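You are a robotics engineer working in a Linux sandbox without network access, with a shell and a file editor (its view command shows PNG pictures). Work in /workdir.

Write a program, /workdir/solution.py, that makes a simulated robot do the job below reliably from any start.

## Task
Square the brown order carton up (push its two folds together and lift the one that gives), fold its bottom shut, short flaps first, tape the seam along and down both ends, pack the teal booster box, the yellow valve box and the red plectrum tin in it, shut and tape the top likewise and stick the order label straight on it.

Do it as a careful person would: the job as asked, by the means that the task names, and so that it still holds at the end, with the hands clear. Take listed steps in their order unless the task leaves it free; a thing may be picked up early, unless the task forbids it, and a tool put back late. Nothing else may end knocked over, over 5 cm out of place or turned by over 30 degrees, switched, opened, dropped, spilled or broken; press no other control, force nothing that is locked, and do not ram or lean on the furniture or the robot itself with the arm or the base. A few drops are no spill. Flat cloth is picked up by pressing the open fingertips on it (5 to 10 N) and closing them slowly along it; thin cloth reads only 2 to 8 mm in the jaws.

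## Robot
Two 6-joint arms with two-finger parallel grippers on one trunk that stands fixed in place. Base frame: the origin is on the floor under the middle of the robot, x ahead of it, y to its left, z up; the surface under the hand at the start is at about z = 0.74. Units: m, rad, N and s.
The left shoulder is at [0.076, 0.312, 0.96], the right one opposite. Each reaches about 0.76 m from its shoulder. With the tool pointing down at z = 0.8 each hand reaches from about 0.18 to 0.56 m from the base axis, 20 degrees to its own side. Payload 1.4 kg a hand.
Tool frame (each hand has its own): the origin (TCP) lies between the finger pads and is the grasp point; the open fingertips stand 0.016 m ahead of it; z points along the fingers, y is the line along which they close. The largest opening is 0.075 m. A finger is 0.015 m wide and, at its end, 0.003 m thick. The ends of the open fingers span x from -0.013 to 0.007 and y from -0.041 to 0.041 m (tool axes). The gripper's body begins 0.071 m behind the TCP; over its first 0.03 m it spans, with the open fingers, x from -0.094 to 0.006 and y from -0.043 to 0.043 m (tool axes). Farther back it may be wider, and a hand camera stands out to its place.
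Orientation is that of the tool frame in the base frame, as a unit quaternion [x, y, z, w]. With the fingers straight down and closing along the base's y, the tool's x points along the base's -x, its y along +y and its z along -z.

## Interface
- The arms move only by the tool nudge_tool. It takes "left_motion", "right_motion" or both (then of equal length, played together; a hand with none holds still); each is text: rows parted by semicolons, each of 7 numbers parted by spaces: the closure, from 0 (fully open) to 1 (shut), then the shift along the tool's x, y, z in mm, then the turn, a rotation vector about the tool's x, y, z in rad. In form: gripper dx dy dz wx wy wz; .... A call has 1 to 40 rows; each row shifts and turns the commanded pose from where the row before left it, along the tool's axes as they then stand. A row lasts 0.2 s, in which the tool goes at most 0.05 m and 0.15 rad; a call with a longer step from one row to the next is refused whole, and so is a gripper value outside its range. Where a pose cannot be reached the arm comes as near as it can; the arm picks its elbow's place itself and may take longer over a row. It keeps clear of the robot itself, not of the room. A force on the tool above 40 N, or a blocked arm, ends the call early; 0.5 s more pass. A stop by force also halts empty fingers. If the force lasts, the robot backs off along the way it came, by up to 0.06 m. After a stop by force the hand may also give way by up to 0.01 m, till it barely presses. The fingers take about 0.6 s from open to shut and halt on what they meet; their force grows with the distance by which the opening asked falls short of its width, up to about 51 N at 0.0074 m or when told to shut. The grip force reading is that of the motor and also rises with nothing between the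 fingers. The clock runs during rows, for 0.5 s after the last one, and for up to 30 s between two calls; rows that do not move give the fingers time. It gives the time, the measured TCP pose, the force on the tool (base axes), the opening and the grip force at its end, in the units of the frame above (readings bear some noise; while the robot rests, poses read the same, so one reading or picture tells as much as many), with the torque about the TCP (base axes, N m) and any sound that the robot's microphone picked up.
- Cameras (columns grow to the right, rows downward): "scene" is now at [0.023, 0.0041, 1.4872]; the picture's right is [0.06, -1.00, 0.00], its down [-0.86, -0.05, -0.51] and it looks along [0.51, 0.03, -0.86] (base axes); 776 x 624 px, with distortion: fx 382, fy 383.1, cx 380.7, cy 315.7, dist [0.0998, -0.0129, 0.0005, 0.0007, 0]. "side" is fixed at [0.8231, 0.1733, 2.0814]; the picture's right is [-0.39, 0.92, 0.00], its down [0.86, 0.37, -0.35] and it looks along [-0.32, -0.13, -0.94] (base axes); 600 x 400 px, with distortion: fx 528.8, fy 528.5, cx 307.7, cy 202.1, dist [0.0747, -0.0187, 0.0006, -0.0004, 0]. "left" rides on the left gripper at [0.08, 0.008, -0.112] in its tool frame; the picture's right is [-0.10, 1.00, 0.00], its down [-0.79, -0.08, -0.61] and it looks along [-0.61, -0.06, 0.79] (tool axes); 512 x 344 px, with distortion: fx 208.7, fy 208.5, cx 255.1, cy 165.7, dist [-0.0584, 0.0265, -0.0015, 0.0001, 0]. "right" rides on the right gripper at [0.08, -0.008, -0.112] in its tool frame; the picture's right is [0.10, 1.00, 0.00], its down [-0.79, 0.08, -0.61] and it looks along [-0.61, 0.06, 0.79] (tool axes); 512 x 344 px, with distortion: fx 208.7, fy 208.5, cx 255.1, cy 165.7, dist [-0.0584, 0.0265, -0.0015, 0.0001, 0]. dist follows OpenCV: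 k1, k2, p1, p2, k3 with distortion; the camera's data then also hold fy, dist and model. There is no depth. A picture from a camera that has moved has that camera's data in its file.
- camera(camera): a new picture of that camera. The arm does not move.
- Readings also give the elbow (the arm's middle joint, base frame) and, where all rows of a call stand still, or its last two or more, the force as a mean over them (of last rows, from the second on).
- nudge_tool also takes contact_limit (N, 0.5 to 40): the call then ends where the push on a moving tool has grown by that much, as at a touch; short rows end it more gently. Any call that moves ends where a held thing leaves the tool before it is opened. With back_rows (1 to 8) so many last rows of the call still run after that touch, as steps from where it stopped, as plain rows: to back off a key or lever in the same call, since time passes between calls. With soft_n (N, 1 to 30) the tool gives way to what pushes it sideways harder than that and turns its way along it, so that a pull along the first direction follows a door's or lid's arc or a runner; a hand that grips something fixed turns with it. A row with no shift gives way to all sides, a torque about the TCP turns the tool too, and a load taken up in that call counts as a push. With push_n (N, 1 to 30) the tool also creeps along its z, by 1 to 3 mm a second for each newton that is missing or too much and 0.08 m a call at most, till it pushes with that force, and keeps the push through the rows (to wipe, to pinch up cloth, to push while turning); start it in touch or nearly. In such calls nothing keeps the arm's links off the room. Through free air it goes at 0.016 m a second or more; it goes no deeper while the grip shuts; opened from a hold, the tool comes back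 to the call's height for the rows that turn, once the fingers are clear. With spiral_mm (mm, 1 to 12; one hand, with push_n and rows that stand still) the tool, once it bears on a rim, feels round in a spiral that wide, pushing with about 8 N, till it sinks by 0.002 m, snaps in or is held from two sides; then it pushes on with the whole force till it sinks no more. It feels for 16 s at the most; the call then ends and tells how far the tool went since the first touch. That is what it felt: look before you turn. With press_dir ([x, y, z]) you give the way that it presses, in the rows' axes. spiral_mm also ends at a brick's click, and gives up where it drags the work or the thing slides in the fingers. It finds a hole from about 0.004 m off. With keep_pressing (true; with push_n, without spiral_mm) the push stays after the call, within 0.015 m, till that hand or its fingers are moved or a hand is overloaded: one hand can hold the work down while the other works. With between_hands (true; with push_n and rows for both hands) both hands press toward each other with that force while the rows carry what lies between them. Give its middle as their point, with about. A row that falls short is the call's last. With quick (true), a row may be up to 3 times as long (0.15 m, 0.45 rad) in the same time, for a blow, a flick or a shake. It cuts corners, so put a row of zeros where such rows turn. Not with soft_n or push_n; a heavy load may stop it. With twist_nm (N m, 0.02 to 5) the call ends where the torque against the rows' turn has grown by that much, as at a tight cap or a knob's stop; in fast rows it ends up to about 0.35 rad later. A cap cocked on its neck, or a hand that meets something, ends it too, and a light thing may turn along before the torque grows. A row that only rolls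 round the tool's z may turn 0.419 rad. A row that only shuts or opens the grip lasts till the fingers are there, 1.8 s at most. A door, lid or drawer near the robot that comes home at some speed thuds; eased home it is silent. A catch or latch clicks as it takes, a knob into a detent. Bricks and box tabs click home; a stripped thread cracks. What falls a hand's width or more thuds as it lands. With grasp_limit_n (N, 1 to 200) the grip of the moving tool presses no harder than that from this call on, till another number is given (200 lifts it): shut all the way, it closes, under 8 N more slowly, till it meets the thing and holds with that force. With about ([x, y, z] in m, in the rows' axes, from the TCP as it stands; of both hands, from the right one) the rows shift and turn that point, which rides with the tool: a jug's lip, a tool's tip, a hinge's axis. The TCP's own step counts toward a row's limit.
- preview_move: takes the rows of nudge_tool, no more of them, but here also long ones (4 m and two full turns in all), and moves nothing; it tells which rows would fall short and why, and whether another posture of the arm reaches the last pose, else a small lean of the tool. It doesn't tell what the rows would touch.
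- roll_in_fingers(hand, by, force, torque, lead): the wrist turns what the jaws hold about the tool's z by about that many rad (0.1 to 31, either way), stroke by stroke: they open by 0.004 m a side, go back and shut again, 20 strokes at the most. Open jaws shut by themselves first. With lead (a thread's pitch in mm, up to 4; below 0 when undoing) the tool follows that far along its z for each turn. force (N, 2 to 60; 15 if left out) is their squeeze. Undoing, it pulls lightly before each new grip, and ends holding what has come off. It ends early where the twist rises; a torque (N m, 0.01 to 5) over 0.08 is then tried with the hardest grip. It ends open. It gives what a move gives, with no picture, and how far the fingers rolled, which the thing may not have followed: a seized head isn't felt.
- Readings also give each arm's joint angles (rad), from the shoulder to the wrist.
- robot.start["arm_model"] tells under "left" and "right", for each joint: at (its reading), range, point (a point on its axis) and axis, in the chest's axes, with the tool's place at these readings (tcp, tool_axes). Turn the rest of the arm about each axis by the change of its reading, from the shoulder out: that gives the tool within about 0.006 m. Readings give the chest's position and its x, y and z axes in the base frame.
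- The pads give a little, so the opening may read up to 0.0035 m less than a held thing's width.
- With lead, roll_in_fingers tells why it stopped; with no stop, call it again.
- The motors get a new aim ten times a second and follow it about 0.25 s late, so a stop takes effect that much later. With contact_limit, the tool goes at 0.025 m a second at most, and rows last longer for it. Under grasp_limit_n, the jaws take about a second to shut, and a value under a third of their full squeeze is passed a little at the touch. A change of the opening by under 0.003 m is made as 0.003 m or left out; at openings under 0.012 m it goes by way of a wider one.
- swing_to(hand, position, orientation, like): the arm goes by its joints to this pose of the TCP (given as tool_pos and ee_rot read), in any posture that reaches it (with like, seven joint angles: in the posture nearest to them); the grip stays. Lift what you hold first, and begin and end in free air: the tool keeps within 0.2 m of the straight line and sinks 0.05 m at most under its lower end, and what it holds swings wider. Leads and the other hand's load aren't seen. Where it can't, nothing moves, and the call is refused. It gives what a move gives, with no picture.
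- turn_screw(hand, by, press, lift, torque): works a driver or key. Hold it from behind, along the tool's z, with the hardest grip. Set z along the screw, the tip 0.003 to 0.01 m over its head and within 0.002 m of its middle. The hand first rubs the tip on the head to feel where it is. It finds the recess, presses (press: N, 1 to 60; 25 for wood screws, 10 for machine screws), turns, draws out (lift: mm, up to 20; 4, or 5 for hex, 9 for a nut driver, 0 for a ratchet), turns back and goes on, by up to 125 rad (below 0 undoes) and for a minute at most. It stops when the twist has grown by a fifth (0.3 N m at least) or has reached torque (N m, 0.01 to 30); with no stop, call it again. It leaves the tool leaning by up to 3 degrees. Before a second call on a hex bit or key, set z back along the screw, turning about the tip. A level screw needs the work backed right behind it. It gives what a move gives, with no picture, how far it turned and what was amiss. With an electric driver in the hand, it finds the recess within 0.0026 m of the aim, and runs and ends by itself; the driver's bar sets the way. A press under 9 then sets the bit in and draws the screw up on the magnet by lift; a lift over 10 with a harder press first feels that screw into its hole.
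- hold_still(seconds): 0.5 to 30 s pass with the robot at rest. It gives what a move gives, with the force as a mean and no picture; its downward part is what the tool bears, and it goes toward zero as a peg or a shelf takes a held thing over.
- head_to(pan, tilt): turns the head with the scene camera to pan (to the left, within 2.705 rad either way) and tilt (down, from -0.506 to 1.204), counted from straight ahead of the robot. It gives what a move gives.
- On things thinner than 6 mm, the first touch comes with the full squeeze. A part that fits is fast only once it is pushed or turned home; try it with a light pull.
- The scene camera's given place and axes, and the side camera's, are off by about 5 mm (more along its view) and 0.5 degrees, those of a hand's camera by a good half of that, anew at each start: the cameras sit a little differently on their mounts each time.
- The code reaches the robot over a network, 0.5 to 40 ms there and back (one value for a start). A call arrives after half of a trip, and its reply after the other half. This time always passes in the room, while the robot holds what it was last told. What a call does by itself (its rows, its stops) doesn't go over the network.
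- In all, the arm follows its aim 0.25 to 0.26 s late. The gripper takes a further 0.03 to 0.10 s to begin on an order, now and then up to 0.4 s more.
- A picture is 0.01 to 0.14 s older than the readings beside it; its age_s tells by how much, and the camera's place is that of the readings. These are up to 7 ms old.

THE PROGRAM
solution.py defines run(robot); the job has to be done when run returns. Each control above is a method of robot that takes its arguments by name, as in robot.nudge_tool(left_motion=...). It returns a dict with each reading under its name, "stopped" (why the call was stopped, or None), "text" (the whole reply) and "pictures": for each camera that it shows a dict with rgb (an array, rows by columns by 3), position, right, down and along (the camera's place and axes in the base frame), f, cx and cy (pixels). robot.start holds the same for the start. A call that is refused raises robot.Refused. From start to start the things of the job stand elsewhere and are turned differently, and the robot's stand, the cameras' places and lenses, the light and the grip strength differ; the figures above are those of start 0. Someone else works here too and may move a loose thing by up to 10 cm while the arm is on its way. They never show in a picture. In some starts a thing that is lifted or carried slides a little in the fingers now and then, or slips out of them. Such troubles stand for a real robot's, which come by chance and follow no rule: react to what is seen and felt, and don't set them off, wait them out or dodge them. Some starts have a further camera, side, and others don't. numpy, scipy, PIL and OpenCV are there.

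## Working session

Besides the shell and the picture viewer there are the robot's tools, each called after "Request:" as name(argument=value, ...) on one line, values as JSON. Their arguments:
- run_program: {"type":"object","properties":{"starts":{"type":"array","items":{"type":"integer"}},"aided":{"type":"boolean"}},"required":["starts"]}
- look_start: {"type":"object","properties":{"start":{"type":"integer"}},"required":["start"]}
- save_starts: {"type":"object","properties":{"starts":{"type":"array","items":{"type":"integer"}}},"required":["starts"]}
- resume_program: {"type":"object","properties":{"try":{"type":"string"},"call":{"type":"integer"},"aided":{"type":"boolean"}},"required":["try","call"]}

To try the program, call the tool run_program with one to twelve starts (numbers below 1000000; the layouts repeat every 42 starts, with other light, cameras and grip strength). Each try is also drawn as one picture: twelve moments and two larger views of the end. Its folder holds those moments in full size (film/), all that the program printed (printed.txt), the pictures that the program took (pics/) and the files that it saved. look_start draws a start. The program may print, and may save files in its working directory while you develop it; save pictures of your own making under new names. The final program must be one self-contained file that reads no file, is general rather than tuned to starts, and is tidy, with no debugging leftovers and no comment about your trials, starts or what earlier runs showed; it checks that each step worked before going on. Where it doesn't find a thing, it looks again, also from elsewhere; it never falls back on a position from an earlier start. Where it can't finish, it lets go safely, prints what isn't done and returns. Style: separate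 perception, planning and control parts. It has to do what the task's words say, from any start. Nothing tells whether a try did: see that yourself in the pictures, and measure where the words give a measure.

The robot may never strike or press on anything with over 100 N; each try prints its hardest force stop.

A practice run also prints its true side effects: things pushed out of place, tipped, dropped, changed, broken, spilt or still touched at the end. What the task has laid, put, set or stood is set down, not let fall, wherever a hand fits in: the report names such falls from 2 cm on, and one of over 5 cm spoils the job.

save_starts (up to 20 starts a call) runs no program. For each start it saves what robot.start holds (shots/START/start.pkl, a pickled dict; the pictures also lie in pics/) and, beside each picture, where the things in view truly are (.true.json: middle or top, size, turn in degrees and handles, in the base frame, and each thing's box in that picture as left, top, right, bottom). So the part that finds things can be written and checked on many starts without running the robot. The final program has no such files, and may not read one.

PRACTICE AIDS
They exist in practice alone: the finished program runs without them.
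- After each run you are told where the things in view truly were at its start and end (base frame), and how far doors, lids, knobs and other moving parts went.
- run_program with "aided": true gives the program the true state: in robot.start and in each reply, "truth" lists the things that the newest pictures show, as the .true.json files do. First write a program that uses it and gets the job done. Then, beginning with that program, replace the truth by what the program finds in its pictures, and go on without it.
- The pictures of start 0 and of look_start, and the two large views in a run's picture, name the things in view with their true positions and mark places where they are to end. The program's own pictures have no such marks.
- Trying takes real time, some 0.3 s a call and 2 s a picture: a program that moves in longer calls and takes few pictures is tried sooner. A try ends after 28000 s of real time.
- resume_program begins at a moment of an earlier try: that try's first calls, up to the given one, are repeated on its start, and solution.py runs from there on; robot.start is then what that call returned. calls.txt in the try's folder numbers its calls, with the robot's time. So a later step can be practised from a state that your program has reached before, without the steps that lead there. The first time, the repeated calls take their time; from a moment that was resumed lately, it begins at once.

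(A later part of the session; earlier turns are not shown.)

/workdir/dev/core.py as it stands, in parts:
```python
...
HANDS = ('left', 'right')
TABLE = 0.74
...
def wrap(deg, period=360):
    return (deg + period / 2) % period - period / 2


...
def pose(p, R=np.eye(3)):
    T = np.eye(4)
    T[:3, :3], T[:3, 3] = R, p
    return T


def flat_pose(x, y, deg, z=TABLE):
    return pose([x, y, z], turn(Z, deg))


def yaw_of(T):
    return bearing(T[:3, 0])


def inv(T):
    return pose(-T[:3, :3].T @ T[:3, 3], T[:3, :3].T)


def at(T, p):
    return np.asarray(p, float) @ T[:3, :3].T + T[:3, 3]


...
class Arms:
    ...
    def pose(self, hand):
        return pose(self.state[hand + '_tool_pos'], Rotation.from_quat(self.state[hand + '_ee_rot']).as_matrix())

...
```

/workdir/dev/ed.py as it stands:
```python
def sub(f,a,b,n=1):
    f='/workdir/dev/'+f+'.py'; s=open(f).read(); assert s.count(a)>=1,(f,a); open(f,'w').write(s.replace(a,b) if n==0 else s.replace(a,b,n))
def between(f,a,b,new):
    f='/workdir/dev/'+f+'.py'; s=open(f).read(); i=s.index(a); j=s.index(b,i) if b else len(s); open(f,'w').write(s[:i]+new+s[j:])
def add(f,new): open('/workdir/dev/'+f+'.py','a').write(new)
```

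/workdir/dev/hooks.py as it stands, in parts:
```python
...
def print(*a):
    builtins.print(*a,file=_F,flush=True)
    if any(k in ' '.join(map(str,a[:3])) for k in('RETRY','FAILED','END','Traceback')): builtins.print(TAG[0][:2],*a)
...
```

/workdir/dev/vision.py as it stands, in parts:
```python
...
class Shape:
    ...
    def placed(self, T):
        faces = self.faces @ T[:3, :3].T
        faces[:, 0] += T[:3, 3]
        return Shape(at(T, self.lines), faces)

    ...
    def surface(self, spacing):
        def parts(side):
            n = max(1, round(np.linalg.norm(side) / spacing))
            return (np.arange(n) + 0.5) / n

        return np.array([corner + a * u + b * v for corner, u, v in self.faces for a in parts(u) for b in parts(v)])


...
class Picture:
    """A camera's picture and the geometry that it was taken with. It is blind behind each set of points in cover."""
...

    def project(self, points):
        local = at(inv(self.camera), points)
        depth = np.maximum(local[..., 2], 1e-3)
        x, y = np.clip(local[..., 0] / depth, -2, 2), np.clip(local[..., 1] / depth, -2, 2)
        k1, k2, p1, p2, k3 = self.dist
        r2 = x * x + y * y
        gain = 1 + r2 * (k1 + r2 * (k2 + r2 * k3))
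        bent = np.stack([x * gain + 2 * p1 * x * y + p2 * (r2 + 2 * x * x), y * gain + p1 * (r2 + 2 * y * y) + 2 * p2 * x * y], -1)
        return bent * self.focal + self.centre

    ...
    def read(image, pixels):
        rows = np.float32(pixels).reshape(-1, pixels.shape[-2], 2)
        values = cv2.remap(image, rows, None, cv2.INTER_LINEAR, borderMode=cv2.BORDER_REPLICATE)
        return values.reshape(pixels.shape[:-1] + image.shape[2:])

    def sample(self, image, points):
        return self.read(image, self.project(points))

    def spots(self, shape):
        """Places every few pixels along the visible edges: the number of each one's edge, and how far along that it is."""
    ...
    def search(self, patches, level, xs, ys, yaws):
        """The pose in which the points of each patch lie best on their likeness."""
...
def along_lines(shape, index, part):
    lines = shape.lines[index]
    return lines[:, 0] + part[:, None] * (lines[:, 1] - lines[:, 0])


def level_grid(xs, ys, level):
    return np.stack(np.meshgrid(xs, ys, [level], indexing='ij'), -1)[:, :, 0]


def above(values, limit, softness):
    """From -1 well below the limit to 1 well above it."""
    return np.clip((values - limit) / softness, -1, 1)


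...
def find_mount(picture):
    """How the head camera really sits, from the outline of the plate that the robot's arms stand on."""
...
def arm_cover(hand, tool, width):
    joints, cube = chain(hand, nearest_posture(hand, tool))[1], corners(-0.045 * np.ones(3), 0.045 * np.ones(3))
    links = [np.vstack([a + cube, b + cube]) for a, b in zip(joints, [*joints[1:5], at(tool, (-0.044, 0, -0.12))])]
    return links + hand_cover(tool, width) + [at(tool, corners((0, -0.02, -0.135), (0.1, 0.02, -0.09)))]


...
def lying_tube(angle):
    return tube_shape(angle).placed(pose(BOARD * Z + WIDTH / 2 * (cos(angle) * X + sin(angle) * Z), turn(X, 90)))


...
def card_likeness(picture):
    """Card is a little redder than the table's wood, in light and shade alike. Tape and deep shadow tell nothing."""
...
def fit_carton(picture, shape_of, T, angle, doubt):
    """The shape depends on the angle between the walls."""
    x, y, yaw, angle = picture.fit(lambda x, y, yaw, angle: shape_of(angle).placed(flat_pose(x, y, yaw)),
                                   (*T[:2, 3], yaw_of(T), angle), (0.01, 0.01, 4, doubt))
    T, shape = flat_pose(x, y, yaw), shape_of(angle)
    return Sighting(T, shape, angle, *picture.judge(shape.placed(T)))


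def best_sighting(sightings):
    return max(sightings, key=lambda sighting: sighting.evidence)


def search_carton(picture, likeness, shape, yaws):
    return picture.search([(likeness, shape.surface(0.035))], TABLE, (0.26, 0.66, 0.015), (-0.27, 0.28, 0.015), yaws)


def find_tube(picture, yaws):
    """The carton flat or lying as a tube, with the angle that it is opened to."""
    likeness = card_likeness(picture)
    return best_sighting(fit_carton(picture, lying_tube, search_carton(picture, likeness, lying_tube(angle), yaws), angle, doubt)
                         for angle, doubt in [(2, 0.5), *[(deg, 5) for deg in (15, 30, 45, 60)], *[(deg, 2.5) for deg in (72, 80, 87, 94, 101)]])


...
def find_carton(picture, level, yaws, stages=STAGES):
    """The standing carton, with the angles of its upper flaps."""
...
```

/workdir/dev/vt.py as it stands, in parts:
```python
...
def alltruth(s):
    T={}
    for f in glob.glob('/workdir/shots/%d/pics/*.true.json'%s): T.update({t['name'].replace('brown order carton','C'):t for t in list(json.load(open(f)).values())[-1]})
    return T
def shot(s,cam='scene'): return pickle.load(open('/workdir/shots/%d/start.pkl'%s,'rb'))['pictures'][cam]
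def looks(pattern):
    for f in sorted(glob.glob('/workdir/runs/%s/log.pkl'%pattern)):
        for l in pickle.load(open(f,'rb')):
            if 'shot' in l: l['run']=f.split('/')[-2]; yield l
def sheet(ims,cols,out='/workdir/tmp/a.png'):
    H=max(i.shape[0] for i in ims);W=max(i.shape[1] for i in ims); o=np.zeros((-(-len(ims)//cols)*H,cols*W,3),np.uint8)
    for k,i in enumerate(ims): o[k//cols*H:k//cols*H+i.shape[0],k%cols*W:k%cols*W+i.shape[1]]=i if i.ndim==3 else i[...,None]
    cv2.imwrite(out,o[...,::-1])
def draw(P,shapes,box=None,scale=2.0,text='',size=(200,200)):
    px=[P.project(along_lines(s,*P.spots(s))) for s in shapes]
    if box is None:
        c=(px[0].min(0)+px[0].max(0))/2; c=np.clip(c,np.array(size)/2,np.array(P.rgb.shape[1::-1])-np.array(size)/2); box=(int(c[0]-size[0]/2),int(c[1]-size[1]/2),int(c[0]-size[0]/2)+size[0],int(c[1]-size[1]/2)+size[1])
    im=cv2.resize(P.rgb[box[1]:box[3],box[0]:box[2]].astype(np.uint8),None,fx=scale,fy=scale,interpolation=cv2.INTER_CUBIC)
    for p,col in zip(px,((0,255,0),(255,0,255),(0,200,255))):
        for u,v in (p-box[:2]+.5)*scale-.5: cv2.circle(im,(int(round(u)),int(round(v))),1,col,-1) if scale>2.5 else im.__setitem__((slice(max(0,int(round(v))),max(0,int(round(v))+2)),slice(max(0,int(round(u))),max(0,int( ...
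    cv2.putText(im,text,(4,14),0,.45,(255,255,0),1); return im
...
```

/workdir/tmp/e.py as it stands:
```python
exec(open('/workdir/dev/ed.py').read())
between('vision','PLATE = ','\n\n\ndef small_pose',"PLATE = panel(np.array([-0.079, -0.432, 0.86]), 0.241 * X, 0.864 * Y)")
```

Request:
run_program(starts=[33,3], aided=true)

```text
start 33: the program ran to its end; ended at 167 s after 231 calls; force stops 0; side effects: none; picture: runs/072_start33/film.png
truly, at the start (base frame, m): brown order carton middle [0.425, -0.006, 0.742], turned -67.0 degrees; teal booster box middle [0.346, 0.263, 0.765], turned -91.0 degrees; brown order carton inside top [0.384, -0.023, 0.818], turned -67.0 degrees; yellow valve box middle [0.429, 0.262, 0.764], turned -91.0 degrees; red plectrum tin middle [0.511, 0.261, 0.755], turned -91.0 degrees; order label middle [0.712, -0.219, 0.815], turned -103.0 degrees; cress seedling middle [0.25, -0.72, 0.913], turned 80.0 degrees; order tray middle [0.428, 0.262, 0.746], turned -91.0 degrees; brown order carton left bottom flap middle [0.334, -0.007, 0.748], turned to 0.0 degrees (shut 90.0, open 0.0); brown order carton left wall middle [0.412, 0.027, 0.748], turned to 2.0 degrees (shut 90.0, open 0.0); red tape gun middle [0.496, -0.372, 0.769], turned 0.0 degrees; brown order carton front bottom flap middle [0.344, -0.041, 0.742], turned to 0.0 degrees (shut 90.0, open 0.0); brown order carton left top flap middle [0.49, 0.06, 0.748], turned to 0.0 degrees (shut 90.0, open 0.0); brown order carton right bottom flap middle [0.42, -0.209, 0.744], turned to -0.0 degrees (shut 90.0, open 0.0); brown order carton back bottom flap middle [0.402, -0.179, 0.751], turned to 0.0 degrees (shut 90.0, open 0.0); brown order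 carton front top flap middle [0.507, 0.029, 0.742], turned to 0.0 degrees (shut 90.0, open 0.0)
truly, at the end (base frame, m): brown order carton middle [0.446, 0.03, 0.742], turned -87.0 degrees; teal booster box middle [0.346, 0.263, 0.765], turned -91.0 degrees; brown order carton inside top [0.401, 0.028, 0.818], turned -87.0 degrees; yellow valve box middle [0.429, 0.262, 0.764], turned -91.0 degrees; red plectrum tin middle [0.511, 0.261, 0.755], turned -91.0 degrees; order label middle [0.712, -0.219, 0.815], turned -103.0 degrees; cress seedling middle [0.25, -0.72, 0.913], turned 80.0 degrees; kitchen scale tare button middle [0.544, 0.545, 0.899], slid to -0.0 (shut 0.0, open 0.002); order tray middle [0.428, 0.262, 0.746], turned -91.0 degrees; red tape gun middle [0.496, -0.372, 0.769], turned 0.0 degrees; brown order carton right bottom flap middle [0.372, -0.159, 0.744], turned to -0.1 degrees (shut 90.0, open 0.0); brown order carton back bottom flap middle [0.366, -0.125, 0.751], turned to 0.1 degrees (shut 90.0, open 0.0)
truly, parts that move: brown order carton left bottom flap turns from 90 (shut) to 0 (open) degrees: 0 at the start, 0 to 0 on the way, 0 at the end; brown order carton left wall turns from 90 (shut) to 0 (open) degrees: 2 at the start, 2 to 8.2 on the way, 2 at the end; brown order carton front bottom flap turns from 90 (shut) to 0 (open) degrees: 0 at the start, 0 to 0.1 on the way, 0 at the end; brown order carton left top flap turns from 90 (shut) to 0 (open) degrees: 0 at the start, 0 to 0 on the way, 0 at the end; brown order carton right bottom flap turns from 90 (shut) to 0 (open) degrees: -0 at the start, -0.1 to -0 on the way, -0.1 at the end; brown order carton back bottom flap turns from 90 (shut) to 0 (open) degrees: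 0 at the start, 0 to 0.1 on the way, 0.1 at the end; brown order carton front top flap turns from 90 (shut) to 0 (open) degrees: 0 at the start, 0 to 0 on the way, 0 at the end; kitchen scale tare button slides from 0 (shut) to 2 (open) mm: -0 at the start, -0 to -0 on the way, -0 at the end
ex END

start 3: the program ran to its end; ended at 145 s after 214 calls; force stops 0; side effects: none; picture: runs/072_start3/film.png
truly, at the start (base frame, m): brown order carton middle [0.385, 0.058, 0.742], turned -97.0 degrees; teal booster box middle [0.318, 0.26, 0.765], turned -21.0 degrees; brown order carton inside top [0.34, 0.063, 0.818], turned -97.0 degrees; yellow valve box middle [0.348, 0.337, 0.764], turned -21.0 degrees; red plectrum tin middle [0.378, 0.413, 0.755], turned -21.0 degrees; order label middle [0.618, -0.114, 0.815], turned -111.0 degrees; brown order carton back bottom flap middle [0.279, -0.081, 0.751], turned to 0.0 degrees (shut 90.0, open 0.0); brown order carton back wall middle [0.367, -0.091, 0.751], turned to 178.0 degrees (shut 90.0, open 0.0); brown order carton front bottom flap middle [0.296, 0.068, 0.742], turned to 0.0 degrees (shut 90.0, open 0.0); brown order carton left bottom flap middle [0.304, 0.102, 0.748], turned to 0.0 degrees (shut 90.0, open 0.0); brown order carton left wall middle [0.389, 0.093, 0.748], turned to 2.0 degrees (shut 90.0, open 0.0); order tray middle [0.348, 0.336, 0.746], turned -21.0 degrees; brown order carton back top flap middle [0.456, -0.101, 0.751], turned to 0.0 degrees (shut 90.0, open 0.0); brown order carton front top flap middle [0.473, 0.048, 0.742], turned to 0.0 degrees (shut 90.0, open 0.0); brown order carton left top flap middle [0.473, 0.083, 0.748], turned to 0.0 degrees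 (shut 90.0, open 0.0); red tape gun middle [0.446, -0.3, 0.769], turned 0.0 degrees
truly, at the end (base frame, m): brown order carton middle [0.373, 0.04, 0.742], turned -97.0 degrees; teal booster box middle [0.318, 0.26, 0.765], turned -21.0 degrees; brown order carton inside top [0.329, 0.045, 0.818], turned -97.0 degrees; yellow valve box middle [0.348, 0.337, 0.764], turned -21.0 degrees; red plectrum tin middle [0.378, 0.413, 0.755], turned -21.0 degrees; order label middle [0.618, -0.114, 0.815], turned -111.0 degrees; cress seedling middle [0.2, -0.62, 0.913], turned 80.0 degrees; order tray middle [0.348, 0.336, 0.746], turned -21.0 degrees; heated propagator warmth selector middle [0.4, -0.721, 0.894], turned to 0.0 degrees (shut 0.0, open 150.0); kitchen scale tare button middle [0.494, 0.645, 0.899], slid to -0.0 (shut 0.0, open 0.002); red tape gun middle [0.446, -0.3, 0.769], turned 0.0 degrees; heated propagator lamp switch middle [0.48, -0.714, 0.885], turned to -0.0 degrees (shut 0.0, open 48.0); heated propagator middle [0.32, -0.86, 1.069], turned 180.0 degrees; brown order carton left bottom flap middle [0.293, 0.085, 0.748], turned to 0.0 degrees (shut 90.0, open 0.0); brown order carton back bottom flap middle [0.266, -0.098, 0.751], turned to 0.0 degrees (shut 90.0, open 0.0)
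truly, parts that move: brown order carton back bottom flap turns from 90 (shut) to 0 (open) degrees: 0 at the start, 0 to 0 on the way, 0 at the end; brown order carton back wall turns from 90 (shut) to 0 (open) degrees: 178 at the start, 172.1 to 178 on the way, 178 at the end; brown order carton front bottom flap turns from 90 (shut) to 0 (open) degrees: 0 at the start, 0 to 0 on the way, 0 at the end; brown order carton left bottom flap turns from 90 (shut) to 0 (open) degrees: 0 at the start, 0 to 0 on the way, 0 at the end; brown order carton left wall turns from 90 (shut) to 0 (open) degrees: 2 at the start, 2 to 7.9 on the way, 2 at the end; brown order carton back top flap turns from 90 (shut) to 0 (open) degrees: 0 at the start, 0 to 0 on the way, 0 at the end; brown order carton front top flap turns from 90 (shut) to 0 (open) degrees: 0 at the start, 0 to 0 on the way, 0 at the end; brown order carton left top flap turns from 90 (shut) to 0 (open) degrees: 0 at the start, 0 to 0 on the way, 0 at the end
ex END
```

```bash
cd /workdir; cut -c1-110 runs/072_start33/detail.txt | grep -v "   >" ; cut -c1-110 runs/072_start3/detail.txt| grep -v "   >"
```

```text
0:finding the things 0.0 real 0
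   spot [ 0.43 -0.02] -30.0 crosswise [ 0.4  -0.02] -95.0
variant 0.004 27 rise 0.0006 miss [5 1 2] (2.0, 0)
  at fold [ 4 -1  2] (2.0, 0)
   2 4 (2.0, 0) L [ 0 -4 -1] R [4 3 3] [0. 3. 2.]
   2 8 (2.0, 0) L [ 0 -5 -1] R [4 5 3] [0. 7. 2.]
   7 8 (2.0, 2) L [ 0 -5 -1] R [4 5 5] [0. 7. 2.]
   7 11 (2.0, 2) L [ 0 -7  0] R [4 6 6] [0. 9. 2.]
   7 14 (4.1, 2) L [ 0 -8  0] R [5 7 6] [ 0. 12.  2.]
   7 18 (8.2, 0) L [ 0 -9  0] R [5 9 6] [ 0. 16.  2.]
variant 0.006 27 rise 0.0038 miss [1 1 0] (2.0, 0)
  at fold [ 0 -1  0] (2.0, 0)
   2 4 (2.0, 0) L [ 1 -7 -1] R [0 1 1] [0. 3. 2.]
   2 8 (2.0, 0) L [ 1 -8 -1] R [1 3 1] [-0.  7.  3.]
   7 8 (2.0, 2) L [ 1 -8 -1] R [1 2 3] [0. 7. 2.]
   7 11 (2.0, 2) L [ 1 -9  0] R [0 3 4] [ 0. 10.  2.]
   7 14 (2.0, 2) L [  1 -10   0] R [1 5 4] [ 0. 13.  2.]
   7 18 (8.1, 0) L [  1 -11   0] R [0 7 4] [-0. 17.  2.]
variant 0.002 27 rise -0.0018 miss [-2  1 -4] (2.0, 0)
  at fold [-4  1 -3] (2.0, 0)
   2 4 (2.0, 0) L [ 2 -5 -1] R [-4  3 -3] [0. 2. 4.]
   2 8 (2.0, 0) L [ 2 -7  0] R [-3  5 -3] [0. 6. 4.]
   7 8 (2.0, 3) L [ 2 -7  0] R [2 5 7] [0. 7. 1.]
   7 11 (2.0, 3) L [ 2 -7  0] R [2 6 7] [ 0. 10.  1.]
   7 14 (2.0, 4) L [ 2 -9  0] R [2 7 7] [-0. 12.  1.]
   7 18 (2.0, 4) L [  2 -10   0] R [2 8 8] [-0. 16.  1.]
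   7 22 (2.0, 4) L [  2 -11   1] R [ 1 10  8] [-0. 20.  1.]
   7 26 (2.0, 4) L [  2 -12   1] R [ 1 11  9] [-0. 24.  1.]
variant 0 27 rise -0.004 miss [-1  1 -2] (2.0, 0)
  at fold [-3 -1 -2] (2.0, 0)
   2 4 (2.0, 0) L [ 2 -6 -1] R [-2  2 -1] [-0.  3.  2.]
   2 8 (2.0, 0) L [ 2 -8 -1] R [-2  4 -1] [-0.  7.  2.]
   7 8 (2.0, 2) L [ 2 -8 -1] R [ 0  3 -1] [0. 7. 2.]
   7 11 (2.0, 2) L [ 2 -9  0] R [0 4 1] [ 0. 10.  2.]
   7 14 (2.0, 2) L [  2 -10   0] R [1 6 1] [ 0. 12.  2.]
   7 18 (2.0, 2) L [  2 -11   0] R [1 7 2] [-0. 16.  2.]
   7 22 (2.0, 2) L [  2 -12   1] R [1 8 3] [-0. 20.  2.]
   7 26 (2.0, 2) L [  2 -13   1] R [ 1 10  3] [-1. 24.  2.]
END
0:finding the things 0.0 real 0
   spot [0.405 0.035] -35.0 crosswise [0.38 0.04] -95.0
variant 0.004 27 rise 0.0019 miss [1 1 0] (2.0, 0)
  at fold [-2 -4 -3] (2.0, 0)
   2 4 (2.0, 0) L [-1 -8  1] R [-2 -2 -3] [ 0.  4. -1.]
   2 8 (2.0, 0) L [-1 -9  2] R [-1 -1 -3] [ 1.  8. -1.]
   7 8 (2.0, 1) L [-1 -8  2] R [-6 -1 -7] [1. 7. 1.]
   7 11 (2.0, 1) L [-1 -9  2] R [-6  0 -6] [ 1. 10.  1.]
   7 14 (2.0, 1) L [ -1 -10   2] R [-6  1 -6] [ 2. 12.  1.]
   7 18 (2.0, 1) L [ -1 -11   2] R [-5  2 -6] [ 2. 16.  1.]
   7 22 (2.0, 1) L [  0 -13   2] R [-5  3 -5] [ 3. 20.  1.]
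   7 26 (2.0, 1) L [  0 -14   3] R [-5  4 -5] [ 3. 24.  2.]
variant 0.006 27 rise 0.0047 miss [ 2  1 -1] (2.0, 0)
  at fold [ 0 -4 -1] (2.0, 0)
   2 4 (2.0, 0) L [-1 -7  0] R [ 1 -2 -1] [1. 4. 1.]
   2 8 (2.0, 0) L [-1 -9  0] R [ 2 -1 -1] [1. 7. 2.]
   7 8 (2.0, 2) L [-1 -9  0] R [ 1 -2  1] [1. 7. 1.]
   7 11 (2.0, 2) L [ -1 -10   0] R [ 1 -1  1] [ 1. 10.  1.]
   7 14 (7.9, 0) L [ -1 -11   0] R [1 1 2] [ 2. 13.  1.]
variant 0.002 27 rise -0.0009 miss [ 0  1 -1] (2.0, 0)
  at fold [ 0 -3 -2] (2.0, 0)
   2 4 (2.0, 0) L [-3 -7  0] R [ 3 -1 -1] [0. 3. 1.]
   2 8 (2.0, 0) L [-2 -8  0] R [ 4 -1 -1] [1. 7. 1.]
   7 8 (2.0, 2) L [-2 -8  0] R [ 0 -1  1] [1. 7. 1.]
   7 11 (2.0, 3) L [-2 -9  0] R [1 0 3] [ 1. 10.  0.]
   7 14 (2.0, 3) L [ -2 -10   0] R [1 1 3] [ 1. 13.  1.]
   7 18 (2.0, 3) L [ -2 -11   0] R [2 2 3] [ 2. 17.  1.]
   7 22 (2.0, 3) L [ -2 -11   1] R [3 3 4] [ 3. 21.  1.]
   7 26 (2.0, 3) L [ -2 -13   1] R [3 4 4] [ 3. 25.  1.]
variant 0 27 rise -0.0023 miss [-2  1  0] (2.0, 0)
  at fold [ 0 -4  2] (2.0, 0)
   2 4 (2.0, 0) L [-1 -8  0] R [ 1 -3  2] [-0.  4. -1.]
   2 8 (2.0, 0) L [-1 -9  0] R [ 2 -1  2] [ 0.  8. -0.]
   7 8 (2.0, 2) L [-1 -9  0] R [-5 -1  0] [1. 7. 2.]
   7 11 (2.0, 2) L [ -1 -10   0] R [-4  0  0] [ 1. 10.  2.]
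   7 14 (2.0, 2) L [ -1 -11   1] R [-4  0  1] [ 2. 13.  1.]
   7 18 (6.1, 0) L [ -1 -12   1] R [-4  2  1] [ 2. 17.  1.]
END
```

```bash
cd /workdir; for s in 21 41; do awk '/^5:/{p=1} p' runs/071_start$s/printed.txt | grep -v "   >" | sed -n 1,22p | cut -c1-150; done
```

```text
5:taping the bottom 266.3 real 505
   width 0.0218
   width 0.0218
   -0.150 -0.055 322.8 [-148    2  -53] 3 F [-0.1 -1.6 -1.3] L [ -3   0 -21] true [-146    4  -50] 3 [ 2 75] -38.0
   -0.126 -0.055 324.6 [-121    2  -62] 1 F [5.7 0.2 1.1] L [ -4   0 -21] true [-127    5  -61] 2 [ 2 74] -38.0
   ahead -0.0023
   -0.126 -0.035 326.0 [-119    0  -41] 1 F [5.4 1.1 2.8] L [ -4   0 -21] true [-126    3  -41] 2 [ 2 74] -38.0 rip
   -0.126 -0.014 327.5 [-120   -1  -18] 1 F [4.5 0.7 2.3] L [ -4   0 -21] true [-127    0  -17] 2 [ 2 74] -38.0 rip
   -0.126 -0.006 328.7 [-122    0  -11] 1 F [1.2 0.9 1.7] L [ -3   0 -21] true [-127   -1  -11] 2 [ 2 74] -38.0
   -0.126 -0.002 329.7 [-122    1   -9] 1 F [1.3 1.2 2.1] L [ -3   0 -21] true [-126    3   -9] 2 [ 2 74] -38.0
   -0.126 0.002 330.7 [-122    1   -7] 1 F [1.3 1.5 2.2] L [ -3   0 -21] true [-126    3   -7] 2 [ 2 74] -38.0
   -0.126 0.006 331.8 [-119   -2    1] 1 F [1.  1.1 1.3] L [ -3   0 -21] true [-124    1    2] 2 [ 2 74] -38.0
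   -0.126 0.010 332.8 [-115    0    6] 0 F [0.8 0.8 1.3] L [ -3   0 -21] true [-119    2    7] 1 [ 2 74] -38.0
   -0.104 0.012 334.5 [-121   19  -20] 5 F [ 1.7  0.7 -0.1] L [ -3   0 -21] true [-125   21  -18] 6 [ 2 74] -38.0 rip
   -0.035 0.012 337.6 [-119   23  -23] 17 F [7.7 1.5 2.2] L [ -3   0 -21] true [-128   27  -20] 19 [ 2 74] -38.0
   0.010 0.012 348.8 [-12  28 -27] 26 F [ 1.7 -0.7 -1.8] L [ 1  0 -2] true [-16  30 -25] 27 [133  90] -47.0 snap
  PV 348.8 right hand would fall short: row 11 (row 11: the arm would meet the other arm; short by 0.003 m and 0.0 rad; no clear posture reac
   0.050 0.012 352.0 [  3  26 -11] 43 F [ 3.2 -1.1 -2.7] L [ 1  0 -2] true [ 2 31 -8] 44 [133  85] -46.0 rip
  PV 352.0 right hand would fall short: row 1 (row 1: the arm would meet the other arm; short by 0.019 m and 0.052 rad; no clear posture reac
   0.085 0.012 354.9 [  3  26 -11] 43 F [ 3.1 -1.2 -2.8] L [ 1  0 -2] true [ 2 31 -8] 44 [133  85] -46.0
  PV 354.9 right hand would fall short: row 1 (row 1: the arm would meet the other arm; short by 0.028 m and 0.07 rad; no clear posture reach
   0.104 0.012 356.9 [  3  26 -10] 43 F [ 3.1 -1.4 -2.8] L [ 1  0 -2] true [ 2 30 -9] 44 [133  85] -46.0
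5:taping the bottom 266.9 real 516
   width 0.0217
   width 0.022
  ! reach right -0.156 [ 0.087  0.906  0.244  0.873  0.633 -0.427] t 318.6
  ! reach right -0.029 [ 0.09   0.841  0.386  0.811  0.651 -0.439] t 321.3
   -0.150 -0.055 325.1 [-146    6  -64] 2 F [-0.3 -0.5  0.6] L [ -2   0 -19] true [-158   12  -67] 7 [ 2 76] -27.0
   -0.126 -0.055 326.9 [-109    5  -67] -1 F [ 5.2 -0.5  1. ] L [ -2   0 -19] true [-128   11  -70] 6 [ 2 76] -27.0
   ahead 0.0097
   -0.126 -0.035 328.2 [-118   -2  -40] 1 F [5.7 0.1 1.4] L [ -3   0 -19] true [-127    5  -42] 7 [ 2 76] -27.0 rip
   -0.126 -0.014 329.6 [-119   -2  -15] 1 F [ 4.6 -0.4  0.5] L [ -3   0 -19] true [-128    3  -17] 8 [ 2 76] -27.0 rip
   -0.126 -0.006 330.8 [-122   -2   -7] 2 F [ 1.5 -0.2 -0.4] L [ -2   0 -19] true [-127    5   -8] 8 [ 2 76] -27.0
   -0.126 -0.002 331.8 [-122   -1   -3] 2 F [ 1.5 -0.1 -0.1] L [ -2   0 -19] true [-126    4   -4] 8 [ 2 76] -27.0
   -0.126 0.002 332.7 [-120    1    2] 1 F [ 1.4 -0.4 -0.2] L [ -2   0 -19] true [-125    5    0] 8 [ 2 76] -27.0
   -0.126 0.006 333.7 [-117    2    6] 1 F [ 1.2 -0.7 -0.8] L [ -2   0 -19] true [-121    7    4] 7 [ 2 76] -27.0
   -0.126 0.010 334.6 [-105    3   14] -1 F [ 0.4 -1.9 -2.2] L [ -2   0 -19] true [-109    9   10] 5 [ 2 76] -27.0
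   -0.104 0.012 336.2 [-100    0   10] 3 F [-0.3 -0.9 -5.7] L [ -2   0 -19] true [-103    3   10] 9 [ 2 76] -27.0 rip
   -0.035 0.012 339.2 [-43   3   6] 9 F [ 0.8 -0.3 -4.9] L [ -2   0 -19] true [-47   7  11] 15 [ 2 76] -27.0 rip, rip
   0.010 0.012 350.2 [11  8  0] 24 F [ 0.3 -0.4 -5.2] L [ -1   1 -19] true [13 13 11] 29 [ 2 76] -27.0 rip, rip
   0.050 0.012 353.4 [51  7 -3] 40 F [-0.1 -0.7 -4.9] L [ -1   1 -20] true [58 11 12] 44 [ 2 76] -27.0 rip, rip
   0.085 0.012 356.1 [82  1 -3] 53 F [ 0.9 -0.1 -3.6] L [ -1   1 -20] true [92 12 12] 57 [ 2 76] -27.0 rip
   0.104 0.012 357.5 [110  -5 -10] 54 F [ 0.1 -0.1 -0.4] L [ -1   1 -20] true [121   3   2] 57 [ 2 76] -27.0 rip
   0.109 0.012 358.5 [115  -3 -12] 53 F [ 0.2  0.3 -0.3] L [ -1   1 -20] true [126   5   1] 57 [ 2 76] -27.0
```

```bash
cd /workdir; awk '/^5:/{p=1} p' runs/071_start41/printed.txt | sed -n 28,48p | cut -c1-170; grep -n "tube\|stand\|^[0-9]:" runs/071_start41/printed.txt | head -20 | cut -c1-150
```

```text
   0.126 -0.040 361.8 [82 15 -1] 65 F [-0.6 -0.5 -5.5] L [ -1   1 -20] true [98 28 12] 67 [ 2 76] -27.0
   0.126 -0.075 363.6 [73  9 -5] 70 F [  0.3   0.5 -10.7] L [ -1   1 -20] true [86 25 13] 74 [ 1 77] -27.0
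   0.126 -0.075 365.4 [65  4 -2] 58 F [-0.5 -1.6 -9.8] L [ -1   1 -20] true [77 20 13] 61 [ 1 77] -27.0 rip
   0.126 -0.075 367.1 [61 -9 -2] 49 F [-0.  -1.6 -8. ] L [ -1   1 -20] true [71  5 13] 53 [ 2 76] -27.0 rip
   0.126 -0.075 368.6 [ 58 -17  -1] 41 F [-1.2 -3.  -8.4] L [ -1   1 -20] true [66 -7 13] 45 [ 2 76] -27.0
   0.126 -0.075 370.2 [ 55 -22   0] 33 F [-0.6 -2.5 -7.4] L [ -1   1 -20] true [ 63 -14  13] 38 [ 2 76] -27.0
   > gun 404.5 [ 514 -414  769] 53 0.983
   > carton 404.5 [476 -47] -27 90 90 63 30 err [-5  1] -0.2 90  sup 0.68
   > seam_is_taped 404.5 False [0.6  0.6  0.59 0.59 0.59 0.58 0.58 0.59 0.59 0.57 0.6  0.59 0.59 0.61 0.59 0.58 0.58 0.61 0.6  0.59 0.58 0.1  0.03 0.02]
   RETRY 404.5 the tape does not cover the seam
   > carton 413.2 [474 -46] -27 87 96 63 30 err [-2  1] -0.3 90  sup 0.69
   > gun_at_hand 423.0 [ 517 -409  765] 52 err [ 0  6 -4] -2 1.0
   width 0.0223
  ! reach right -0.156 [ 0.088  0.908  0.244  0.874  0.629 -0.431] t 439.6
   > held_gun 442.3 [ 7  8 12] err [-14  10 -24] 0.675
  ! reach right -0.028 [ 0.09   0.842  0.395  0.79   0.642 -0.429] t 442.3
   -0.150 -0.055 446.1 [-144    6  -67] 1 F [-0.2 -0.3  0.9] L [ -4   0 -21] true [-150   14  -73] 6 [ 2 80] -27.0
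   -0.126 -0.055 447.9 [-115    4  -66] 0 F [ 5.5 -0.9  0.7] L [ -4   0 -21] true [-127   12  -71] 5 [ 2 80] -27.0
   ahead 0.0036
   -0.126 -0.035 449.2 [-119   -1  -41] 1 F [ 5.7 -0.3  1.4] L [ -4   0 -21] true [-128    7  -48] 6 [ 2 80] -27.0 rip
   -0.126 -0.014 450.6 [-119   -1  -22] 1 F [ 4.8 -0.   1.3] L [ -4   0 -21] true [-127    7  -29] 6 [ 2 80] -27.0 rip
1:0:finding the things 0.0 real 0
6:   > tube 4.3 [530  91] -96 a 2 err [0 0] -0.0 None sup 0.78
8:1:squaring the carton up 4.3 real 26
9:   > tube 4.3 [530  92] -96 a 2 err [0 1] -0.1 None sup 0.78
10:   > tube 29.9 [455  66] -88 a 2 err [-1  0] -0.4 2.0 sup 0.74
23:   > tube 79.9 [454  52] -84 a 81 err [-2 27] -0.4 92.1 sup 0.77
24:2:standing the carton on end 79.9 real 159
25:   > carton_stands 79.9 False
26:   > tube 79.9 [454  50] -84 a 82 err [-2 25] -0.3 92.1 sup 0.77
30:3:folding the short flaps of the bottom 111.4 real 216
35:4:folding the long flaps of the bottom 149.9 real 285
59:5:taping the bottom 266.9 real 516
```

```bash
cd /workdir; cat > tmp/v8.py <<'EOF'
exec(open('/workdir/dev/vt.py').read())
ims=[]
for l in looks('071_start*'):
    if l['what']=='tube' and l['known'].get('C left wall',0)>50 and l['tag'][0]=='1':
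        P=Picture(l['shot'],l['mount']); lk=card_likeness(P); c=l['truth']['C']
        print(l['run'],c['centre'],c['yaw'],l['known']['C left wall'])
        F=[fit_carton(P, lying_tube, search_carton(P, lk, lying_tube(a), (-122,-57,8)), a, d) for a,d in [(deg, 2.5) for deg in (72, 80, 87, 94, 101)]]
        F.append(fit_carton(P,lying_tube,flat_pose(*c['centre'][:2],c['yaw']),l['known']['C left wall'],2.5))
        for f in F: print('   ',f.pose[:2,3],round(yaw_of(f.pose),1),round(f.angles,1),round(f.evidence,1),round(f.support,2))
        if '41' in l['run']:
            b=best_sighting(F[:-1])
            ims=[draw(P,[s.shape.placed(s.pose)],scale=2.4,size=(240,230)) for s in (b,F[-1])]
sheet(ims,2)
EOF
python3 tmp/v8.py
```

```text
071_start21 [0.397, 0.04, 0.742] -96.0 92.1
    [0.406 0.091] -96.1 72.9 42.2 0.73
    [0.401 0.07 ] -96.3 80.8 51.6 0.8
    [0.397 0.046] -96.3 90.2 59.5 0.87
    [0.397 0.041] -96.2 92.3 60.9 0.87
    [0.397 0.04 ] -96.2 92.5 61.4 0.87
    [0.397 0.041] -96.2 92.3 61.4 0.87
071_start3 [0.397, -0.003, 0.742] -97.0 92.3
    [0.404 0.04 ] -96.7 75.8 41.5 0.76
    [0.401 0.026] -96.7 81.3 49.0 0.82
    [0.397 0.004] -96.5 89.9 53.4 0.85
    [ 0.397 -0.005] -96.6 93.3 54.4 0.87
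    [ 0.397 -0.006] -96.8 93.7 54.4 0.87
    [ 0.397 -0.004] -96.7 93.0 54.2 0.87
071_start41 [0.456, 0.025, 0.742] -84.0 92.1
    [0.467 0.035] -139.3 70.9 -14.9 0.26
    [0.454 0.052] -84.4 81.2 42.5 0.77
    [0.63 0.07] -85.3 80.3 7.9 0.47
    [0.586 0.011] -85.5 101.2 -7.6 0.33
    [0.636 0.015] -84.8 101.8 6.6 0.46
    [0.455 0.026] -84.4 91.4 49.8 0.82
```

```bash
cd /workdir; cat > tmp/v8.py <<'EOF'
exec(open('/workdir/dev/vt.py').read())
ims=[]
for l in looks('071_start41'):
    if l['what']=='tube' and l['known'].get('C left wall',0)>50 and l['tag'][0]=='1':
        P=Picture(l['shot'],l['mount']); lk=card_likeness(P)
        ims=[P.rgb[100:480,150:620].astype(np.uint8),((lk[100:480,150:620]+1)*127).astype(np.uint8)]
sheet(ims,2)
EOF
python3 tmp/v8.py
```

```text
(no output)
```

View /workdir/tmp/a.png

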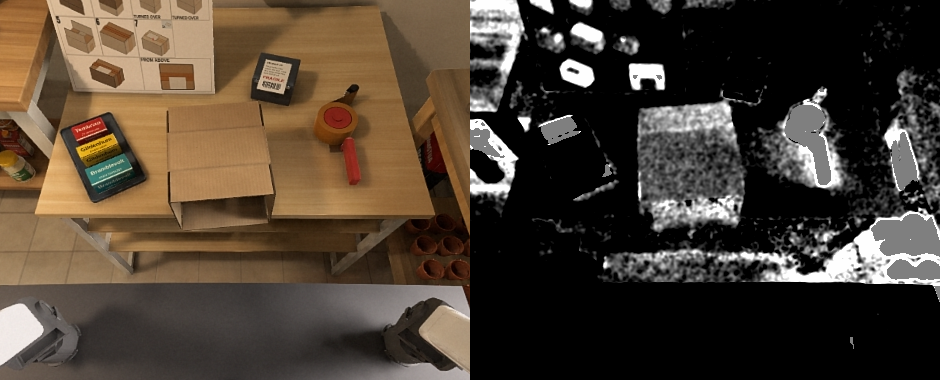

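```bash
cd /workdir; cat > tmp/v8.py <<'EOF'
exec(open('/workdir/dev/vt.py').read())
for l in looks('071_start41'):
    if l['what']=='tube' and l['known'].get('C left wall',0)>50 and l['tag'][0]=='1':
        P=Picture(l['shot'],l['mount']); lk=card_likeness(P)
        for a in (80,87,94):
            s=lying_tube(a); T=search_carton(P,lk,s,(-122,-57,8)); pts=s.surface(.035)
            print(a,T[:2,3],yaw_of(T),P.sample(lk,at(T,pts)).mean(),P.sample(lk,at(flat_pose(.456,.025,-84),pts)).mean())
        ims=[draw(P,[s.placed(T)],scale=1.5,size=(300,300))]
sheet(ims,1)
EOF
python3 tmp/v8.py
```

```text
80 [0.467 0.052] -84.66666666666667 -0.16502373 -0.31931734
87 [0.605 0.05 ] -85.55555555555556 -0.19800626 -0.29095882
94 [0.575 0.03 ] -83.77777777777779 -0.18236715 -0.2403719
```

```bash
cd /workdir; cat > tmp/v9.py <<'EOF'
exec(open('/workdir/dev/vt.py').read())
def stats(P,pts):
    light, red, yellow = P.soft.transpose(2, 0, 1)
    table = P.sample(P.soft, level_grid(np.arange(0.38, 0.8, 0.01), np.arange(-0.5, 0.3, 0.01), TABLE)).reshape(-1, 3)
    table = table[table[:, 2] > 0.7 * np.median(table[:, 2])]
    t0=np.percentile(table[:, 1] - 0.5 * table[:, 2], 30)
    tint = red - 0.5 * yellow - t0
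    return (np.percentile(table[:,1]-.5*table[:,2]-t0,[10,50,65])*1000).round(),(np.percentile(P.sample(tint,pts),[10,50,90])*1000).round()
R=[]
for s in range(42):
    try: sh=shot(s)
    except Exception: continue
    c=alltruth(s)['C']; P=Picture(sh); a,b=stats(P,at(flat_pose(*c['centre'][:2],c['yaw']),lying_tube(2).surface(.02))); R.append(np.r_[s,a,b])
R=np.array(R); print(R[np.argsort(R[:,5])][[0,1,2,3,4,10,20,30,-1]]); print(R[R[:,0]==41])
for l in looks('071_start*'):
    if l['what']=='tube' and l['known'].get('C left wall',0)>50 and l['tag'][0]=='1':
        P=Picture(l['shot'],l['mount']); c=l['truth']['C']
        print(l['run'],stats(P,at(flat_pose(*c['centre'][:2],c['yaw']),level_grid(np.arange(-.1,.1,.01),np.arange(-.11,.11,.01),.157).reshape(-1,3))))
EOF
python3 tmp/v9.py
```

```text
[[ 13. -17.   8.  16.  -9.  14.  28.]
 [  3. -10.  17.  23.   4.  26.  32.]
 [  8. -11.  12.  18. -15.  28.  52.]
 [ 16. -20.  12.  19. -12.  29.  45.]
 [ 40.  -9.  13.  22.   7.  31.  53.]
 [ 38. -16.  14.  20.  -6.  35.  47.]
 [ 15. -11.  13.  33.  30.  39.  53.]
 [  9. -16.  12.  35.  28.  43.  52.]
 [ 10. -12.  16.  51.  37.  56.  63.]]
[[ 41. -18.   9.  16.  -0.  33.  51.]]
071_start21 (array([-15.,  15.,  37.]), array([40., 51., 61.]))
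071_start3 (array([-7., 14., 30.]), array([29., 33., 44.]))
071_start41 (array([-16.,  14.,  22.]), array([18., 24., 39.]))
```

```bash
cd /workdir; cat > tmp/reg.py <<'EOF'
"""reg.py PATTERN [starts]: carton fits against the truth"""
exec(open('/workdir/dev/vt.py').read())
def cover(l):
    s=l['state']; return [p for h in HANDS for p in arm_cover(h,pose(s[h+'_tool_pos'],Rotation.from_quat(s[h+'_ee_rot']).as_matrix()),s[h+'_width'])]
E=[]; t0=time.time()
def tube(P,c,a,tag):
    f=find_tube(P,(-122,-57,8)); e=np.linalg.norm(f.pose[:2,3]-c['centre'][:2]); E.append(e)
    if e>.007 or (a and abs(f.angles-a)>4): print(tag,'tube',round(e,3),round(f.angles),a,round(f.support,2))
for l in looks(sys.argv[1]):
    c=l['truth'].get('C')
    if not c or l['cam']!='scene' or l['what'] not in('tube','carton'): continue
    P=Picture(l['shot'],l['mount'],cover(l)); tag='%s %.1f'%(l['run'],l['t'])
    if l['what']=='tube':
        if l['known'].get('C left wall',0)>5: tube(P,c,l['known'].get('C left wall'),tag)
    else:
        level,yaw=l['args']; f=find_carton(P,level,(yaw-32,yaw+33,8)); p=at(inv(f.pose),c['centre']); e=np.hypot(p[0],abs(p[1])-.0768); E.append(e)
        if e>.007: print(tag,'carton',round(e,3),round(wrap(yaw_of(f.pose)-c['yaw'],180),1),f.angles,round(f.support,2))
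if len(sys.argv)>2:
    for s in range(42):
        sh=shot(s); P=Picture(sh); tube(Picture(sh,find_mount(P)),alltruth(s)['C'],2,'start %d'%s)
print(len(E),np.percentile(E,[50,90,100]),'s each',round((time.time()-t0)/len(E),2))
EOF
python3 tmp/reg.py '071_start*' &
python3 - <<'EOF'
exec(open('/workdir/dev/ed.py').read())
import time; time.sleep(3)
between('vision','def search_carton','def find_tube','''def search_carton(picture, likeness, shape, yaws):
    """By its colour, and by the edges that are in view when it stands in the middle of the table."""
    outline = along_lines(shape, *picture.spots(shape.placed(flat_pose(0.43, 0, np.mean(yaws[:2])))))
    return picture.search([(likeness, shape.surface(0.035)), (picture.near_edge, outline[::3])], TABLE,
                          (0.26, 0.66, 0.015), (-0.27, 0.28, 0.015), yaws)


''')
sub('vision','''    def project(self, points):''','''    @functools.cached_property
    def near_edge(self):
        step = 2 * np.linalg.norm(np.dstack(np.gradient(self.sharp, axis=(0, 1))), axis=2)
        return cv2.GaussianBlur(cv2.dilate(np.float32(above(step, 0.11, 0.05)), np.ones((5, 5))), (0, 0), 2)

    def project(self, points):''')
EOF
python3 tmp/reg.py '071_start*' > tmp/o2.txt; wait; echo NEW; cat tmp/o2.txt
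```

```text
071_start21 112.6 carton 0.01 0.1 [ 0  0  3 -6] 0.74
071_start41 79.9 tube 0.027 81 92.1 0.77
071_start41 79.9 tube 0.025 82 92.1 0.77
071_start41 533.9 carton 0.029 2.9 [ 93 108  90  90] 0.37
071_start41 533.9 carton 0.032 2.4 [93 81 87 87] 0.39
071_start41 574.6 carton 0.028 -0.6 [-3 78 90 90] 0.46
071_start41 574.6 carton 0.03 2.9 [78 90 51 90] 0.4
071_start41 574.6 carton 0.033 2.1 [ 3 81 90 84] 0.39
52 [0.003 0.027 0.033] s each 3.57
NEW
071_start21 112.6 carton 0.01 -0.0 [ 0  0  3 -6] 0.74
071_start41 533.9 carton 0.232 -9.4 [84 30  6  9] 0.47
071_start41 533.9 carton 0.222 -2.8 [ 84 108  -9   0] 0.51
071_start41 533.9 carton 0.24 -4.4 [87 99  9  0] 0.48
071_start41 574.6 carton 0.226 -2.5 [21 51 -6  0] 0.53
071_start41 574.6 carton 0.222 -2.9 [ 66 108  -9   0] 0.49
071_start41 574.6 carton 0.223 -4.0 [ 87 108   0   6] 0.45
52 [0.003 0.201 0.24 ] s each 4.18
```

```bash
cd /workdir; cat > tmp/v8.py <<'EOF'
exec(open('/workdir/dev/vt.py').read())
S=[]
for l in looks('071_start*'):
    if l['what']=='carton' and l['run'][-2:]=='41' and l['t']>530: print(l['t'],l['cam'],l['args'],l['truth'].get('C'))
EOF
python3 tmp/v8.py | cut -c1-200 | head -2; grep -h "> carton " runs/071_start*/printed.txt | awk '{print $NF}' | sort | uniq -c | head -8 | tr '\n' ';'
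```

```text
533.9 scene (0.1775, -27.293622248415236) {'name': 'brown order carton', 'centre': [0.278, 0.007, 0.833], 'size': [0.22, 0.101, 0.004], 'yaw': 3.0, 'tilt': 91, 'foot_top_z': [0.726, 0.94]}
533.9 scene (0.1775, -27.293622248415236) {'name': 'brown order carton', 'centre': [0.278, 0.007, 0.833], 'size': [0.22, 0.101, 0.004], 'yaw': 3.0, 'tilt': 91, 'foot_top_z': [0.726, 0.94]}
      1 0.67;      1 0.68;      2 0.69;      2 0.7;      2 0.72;      3 0.74;      2 0.75;      2 0.76;
```

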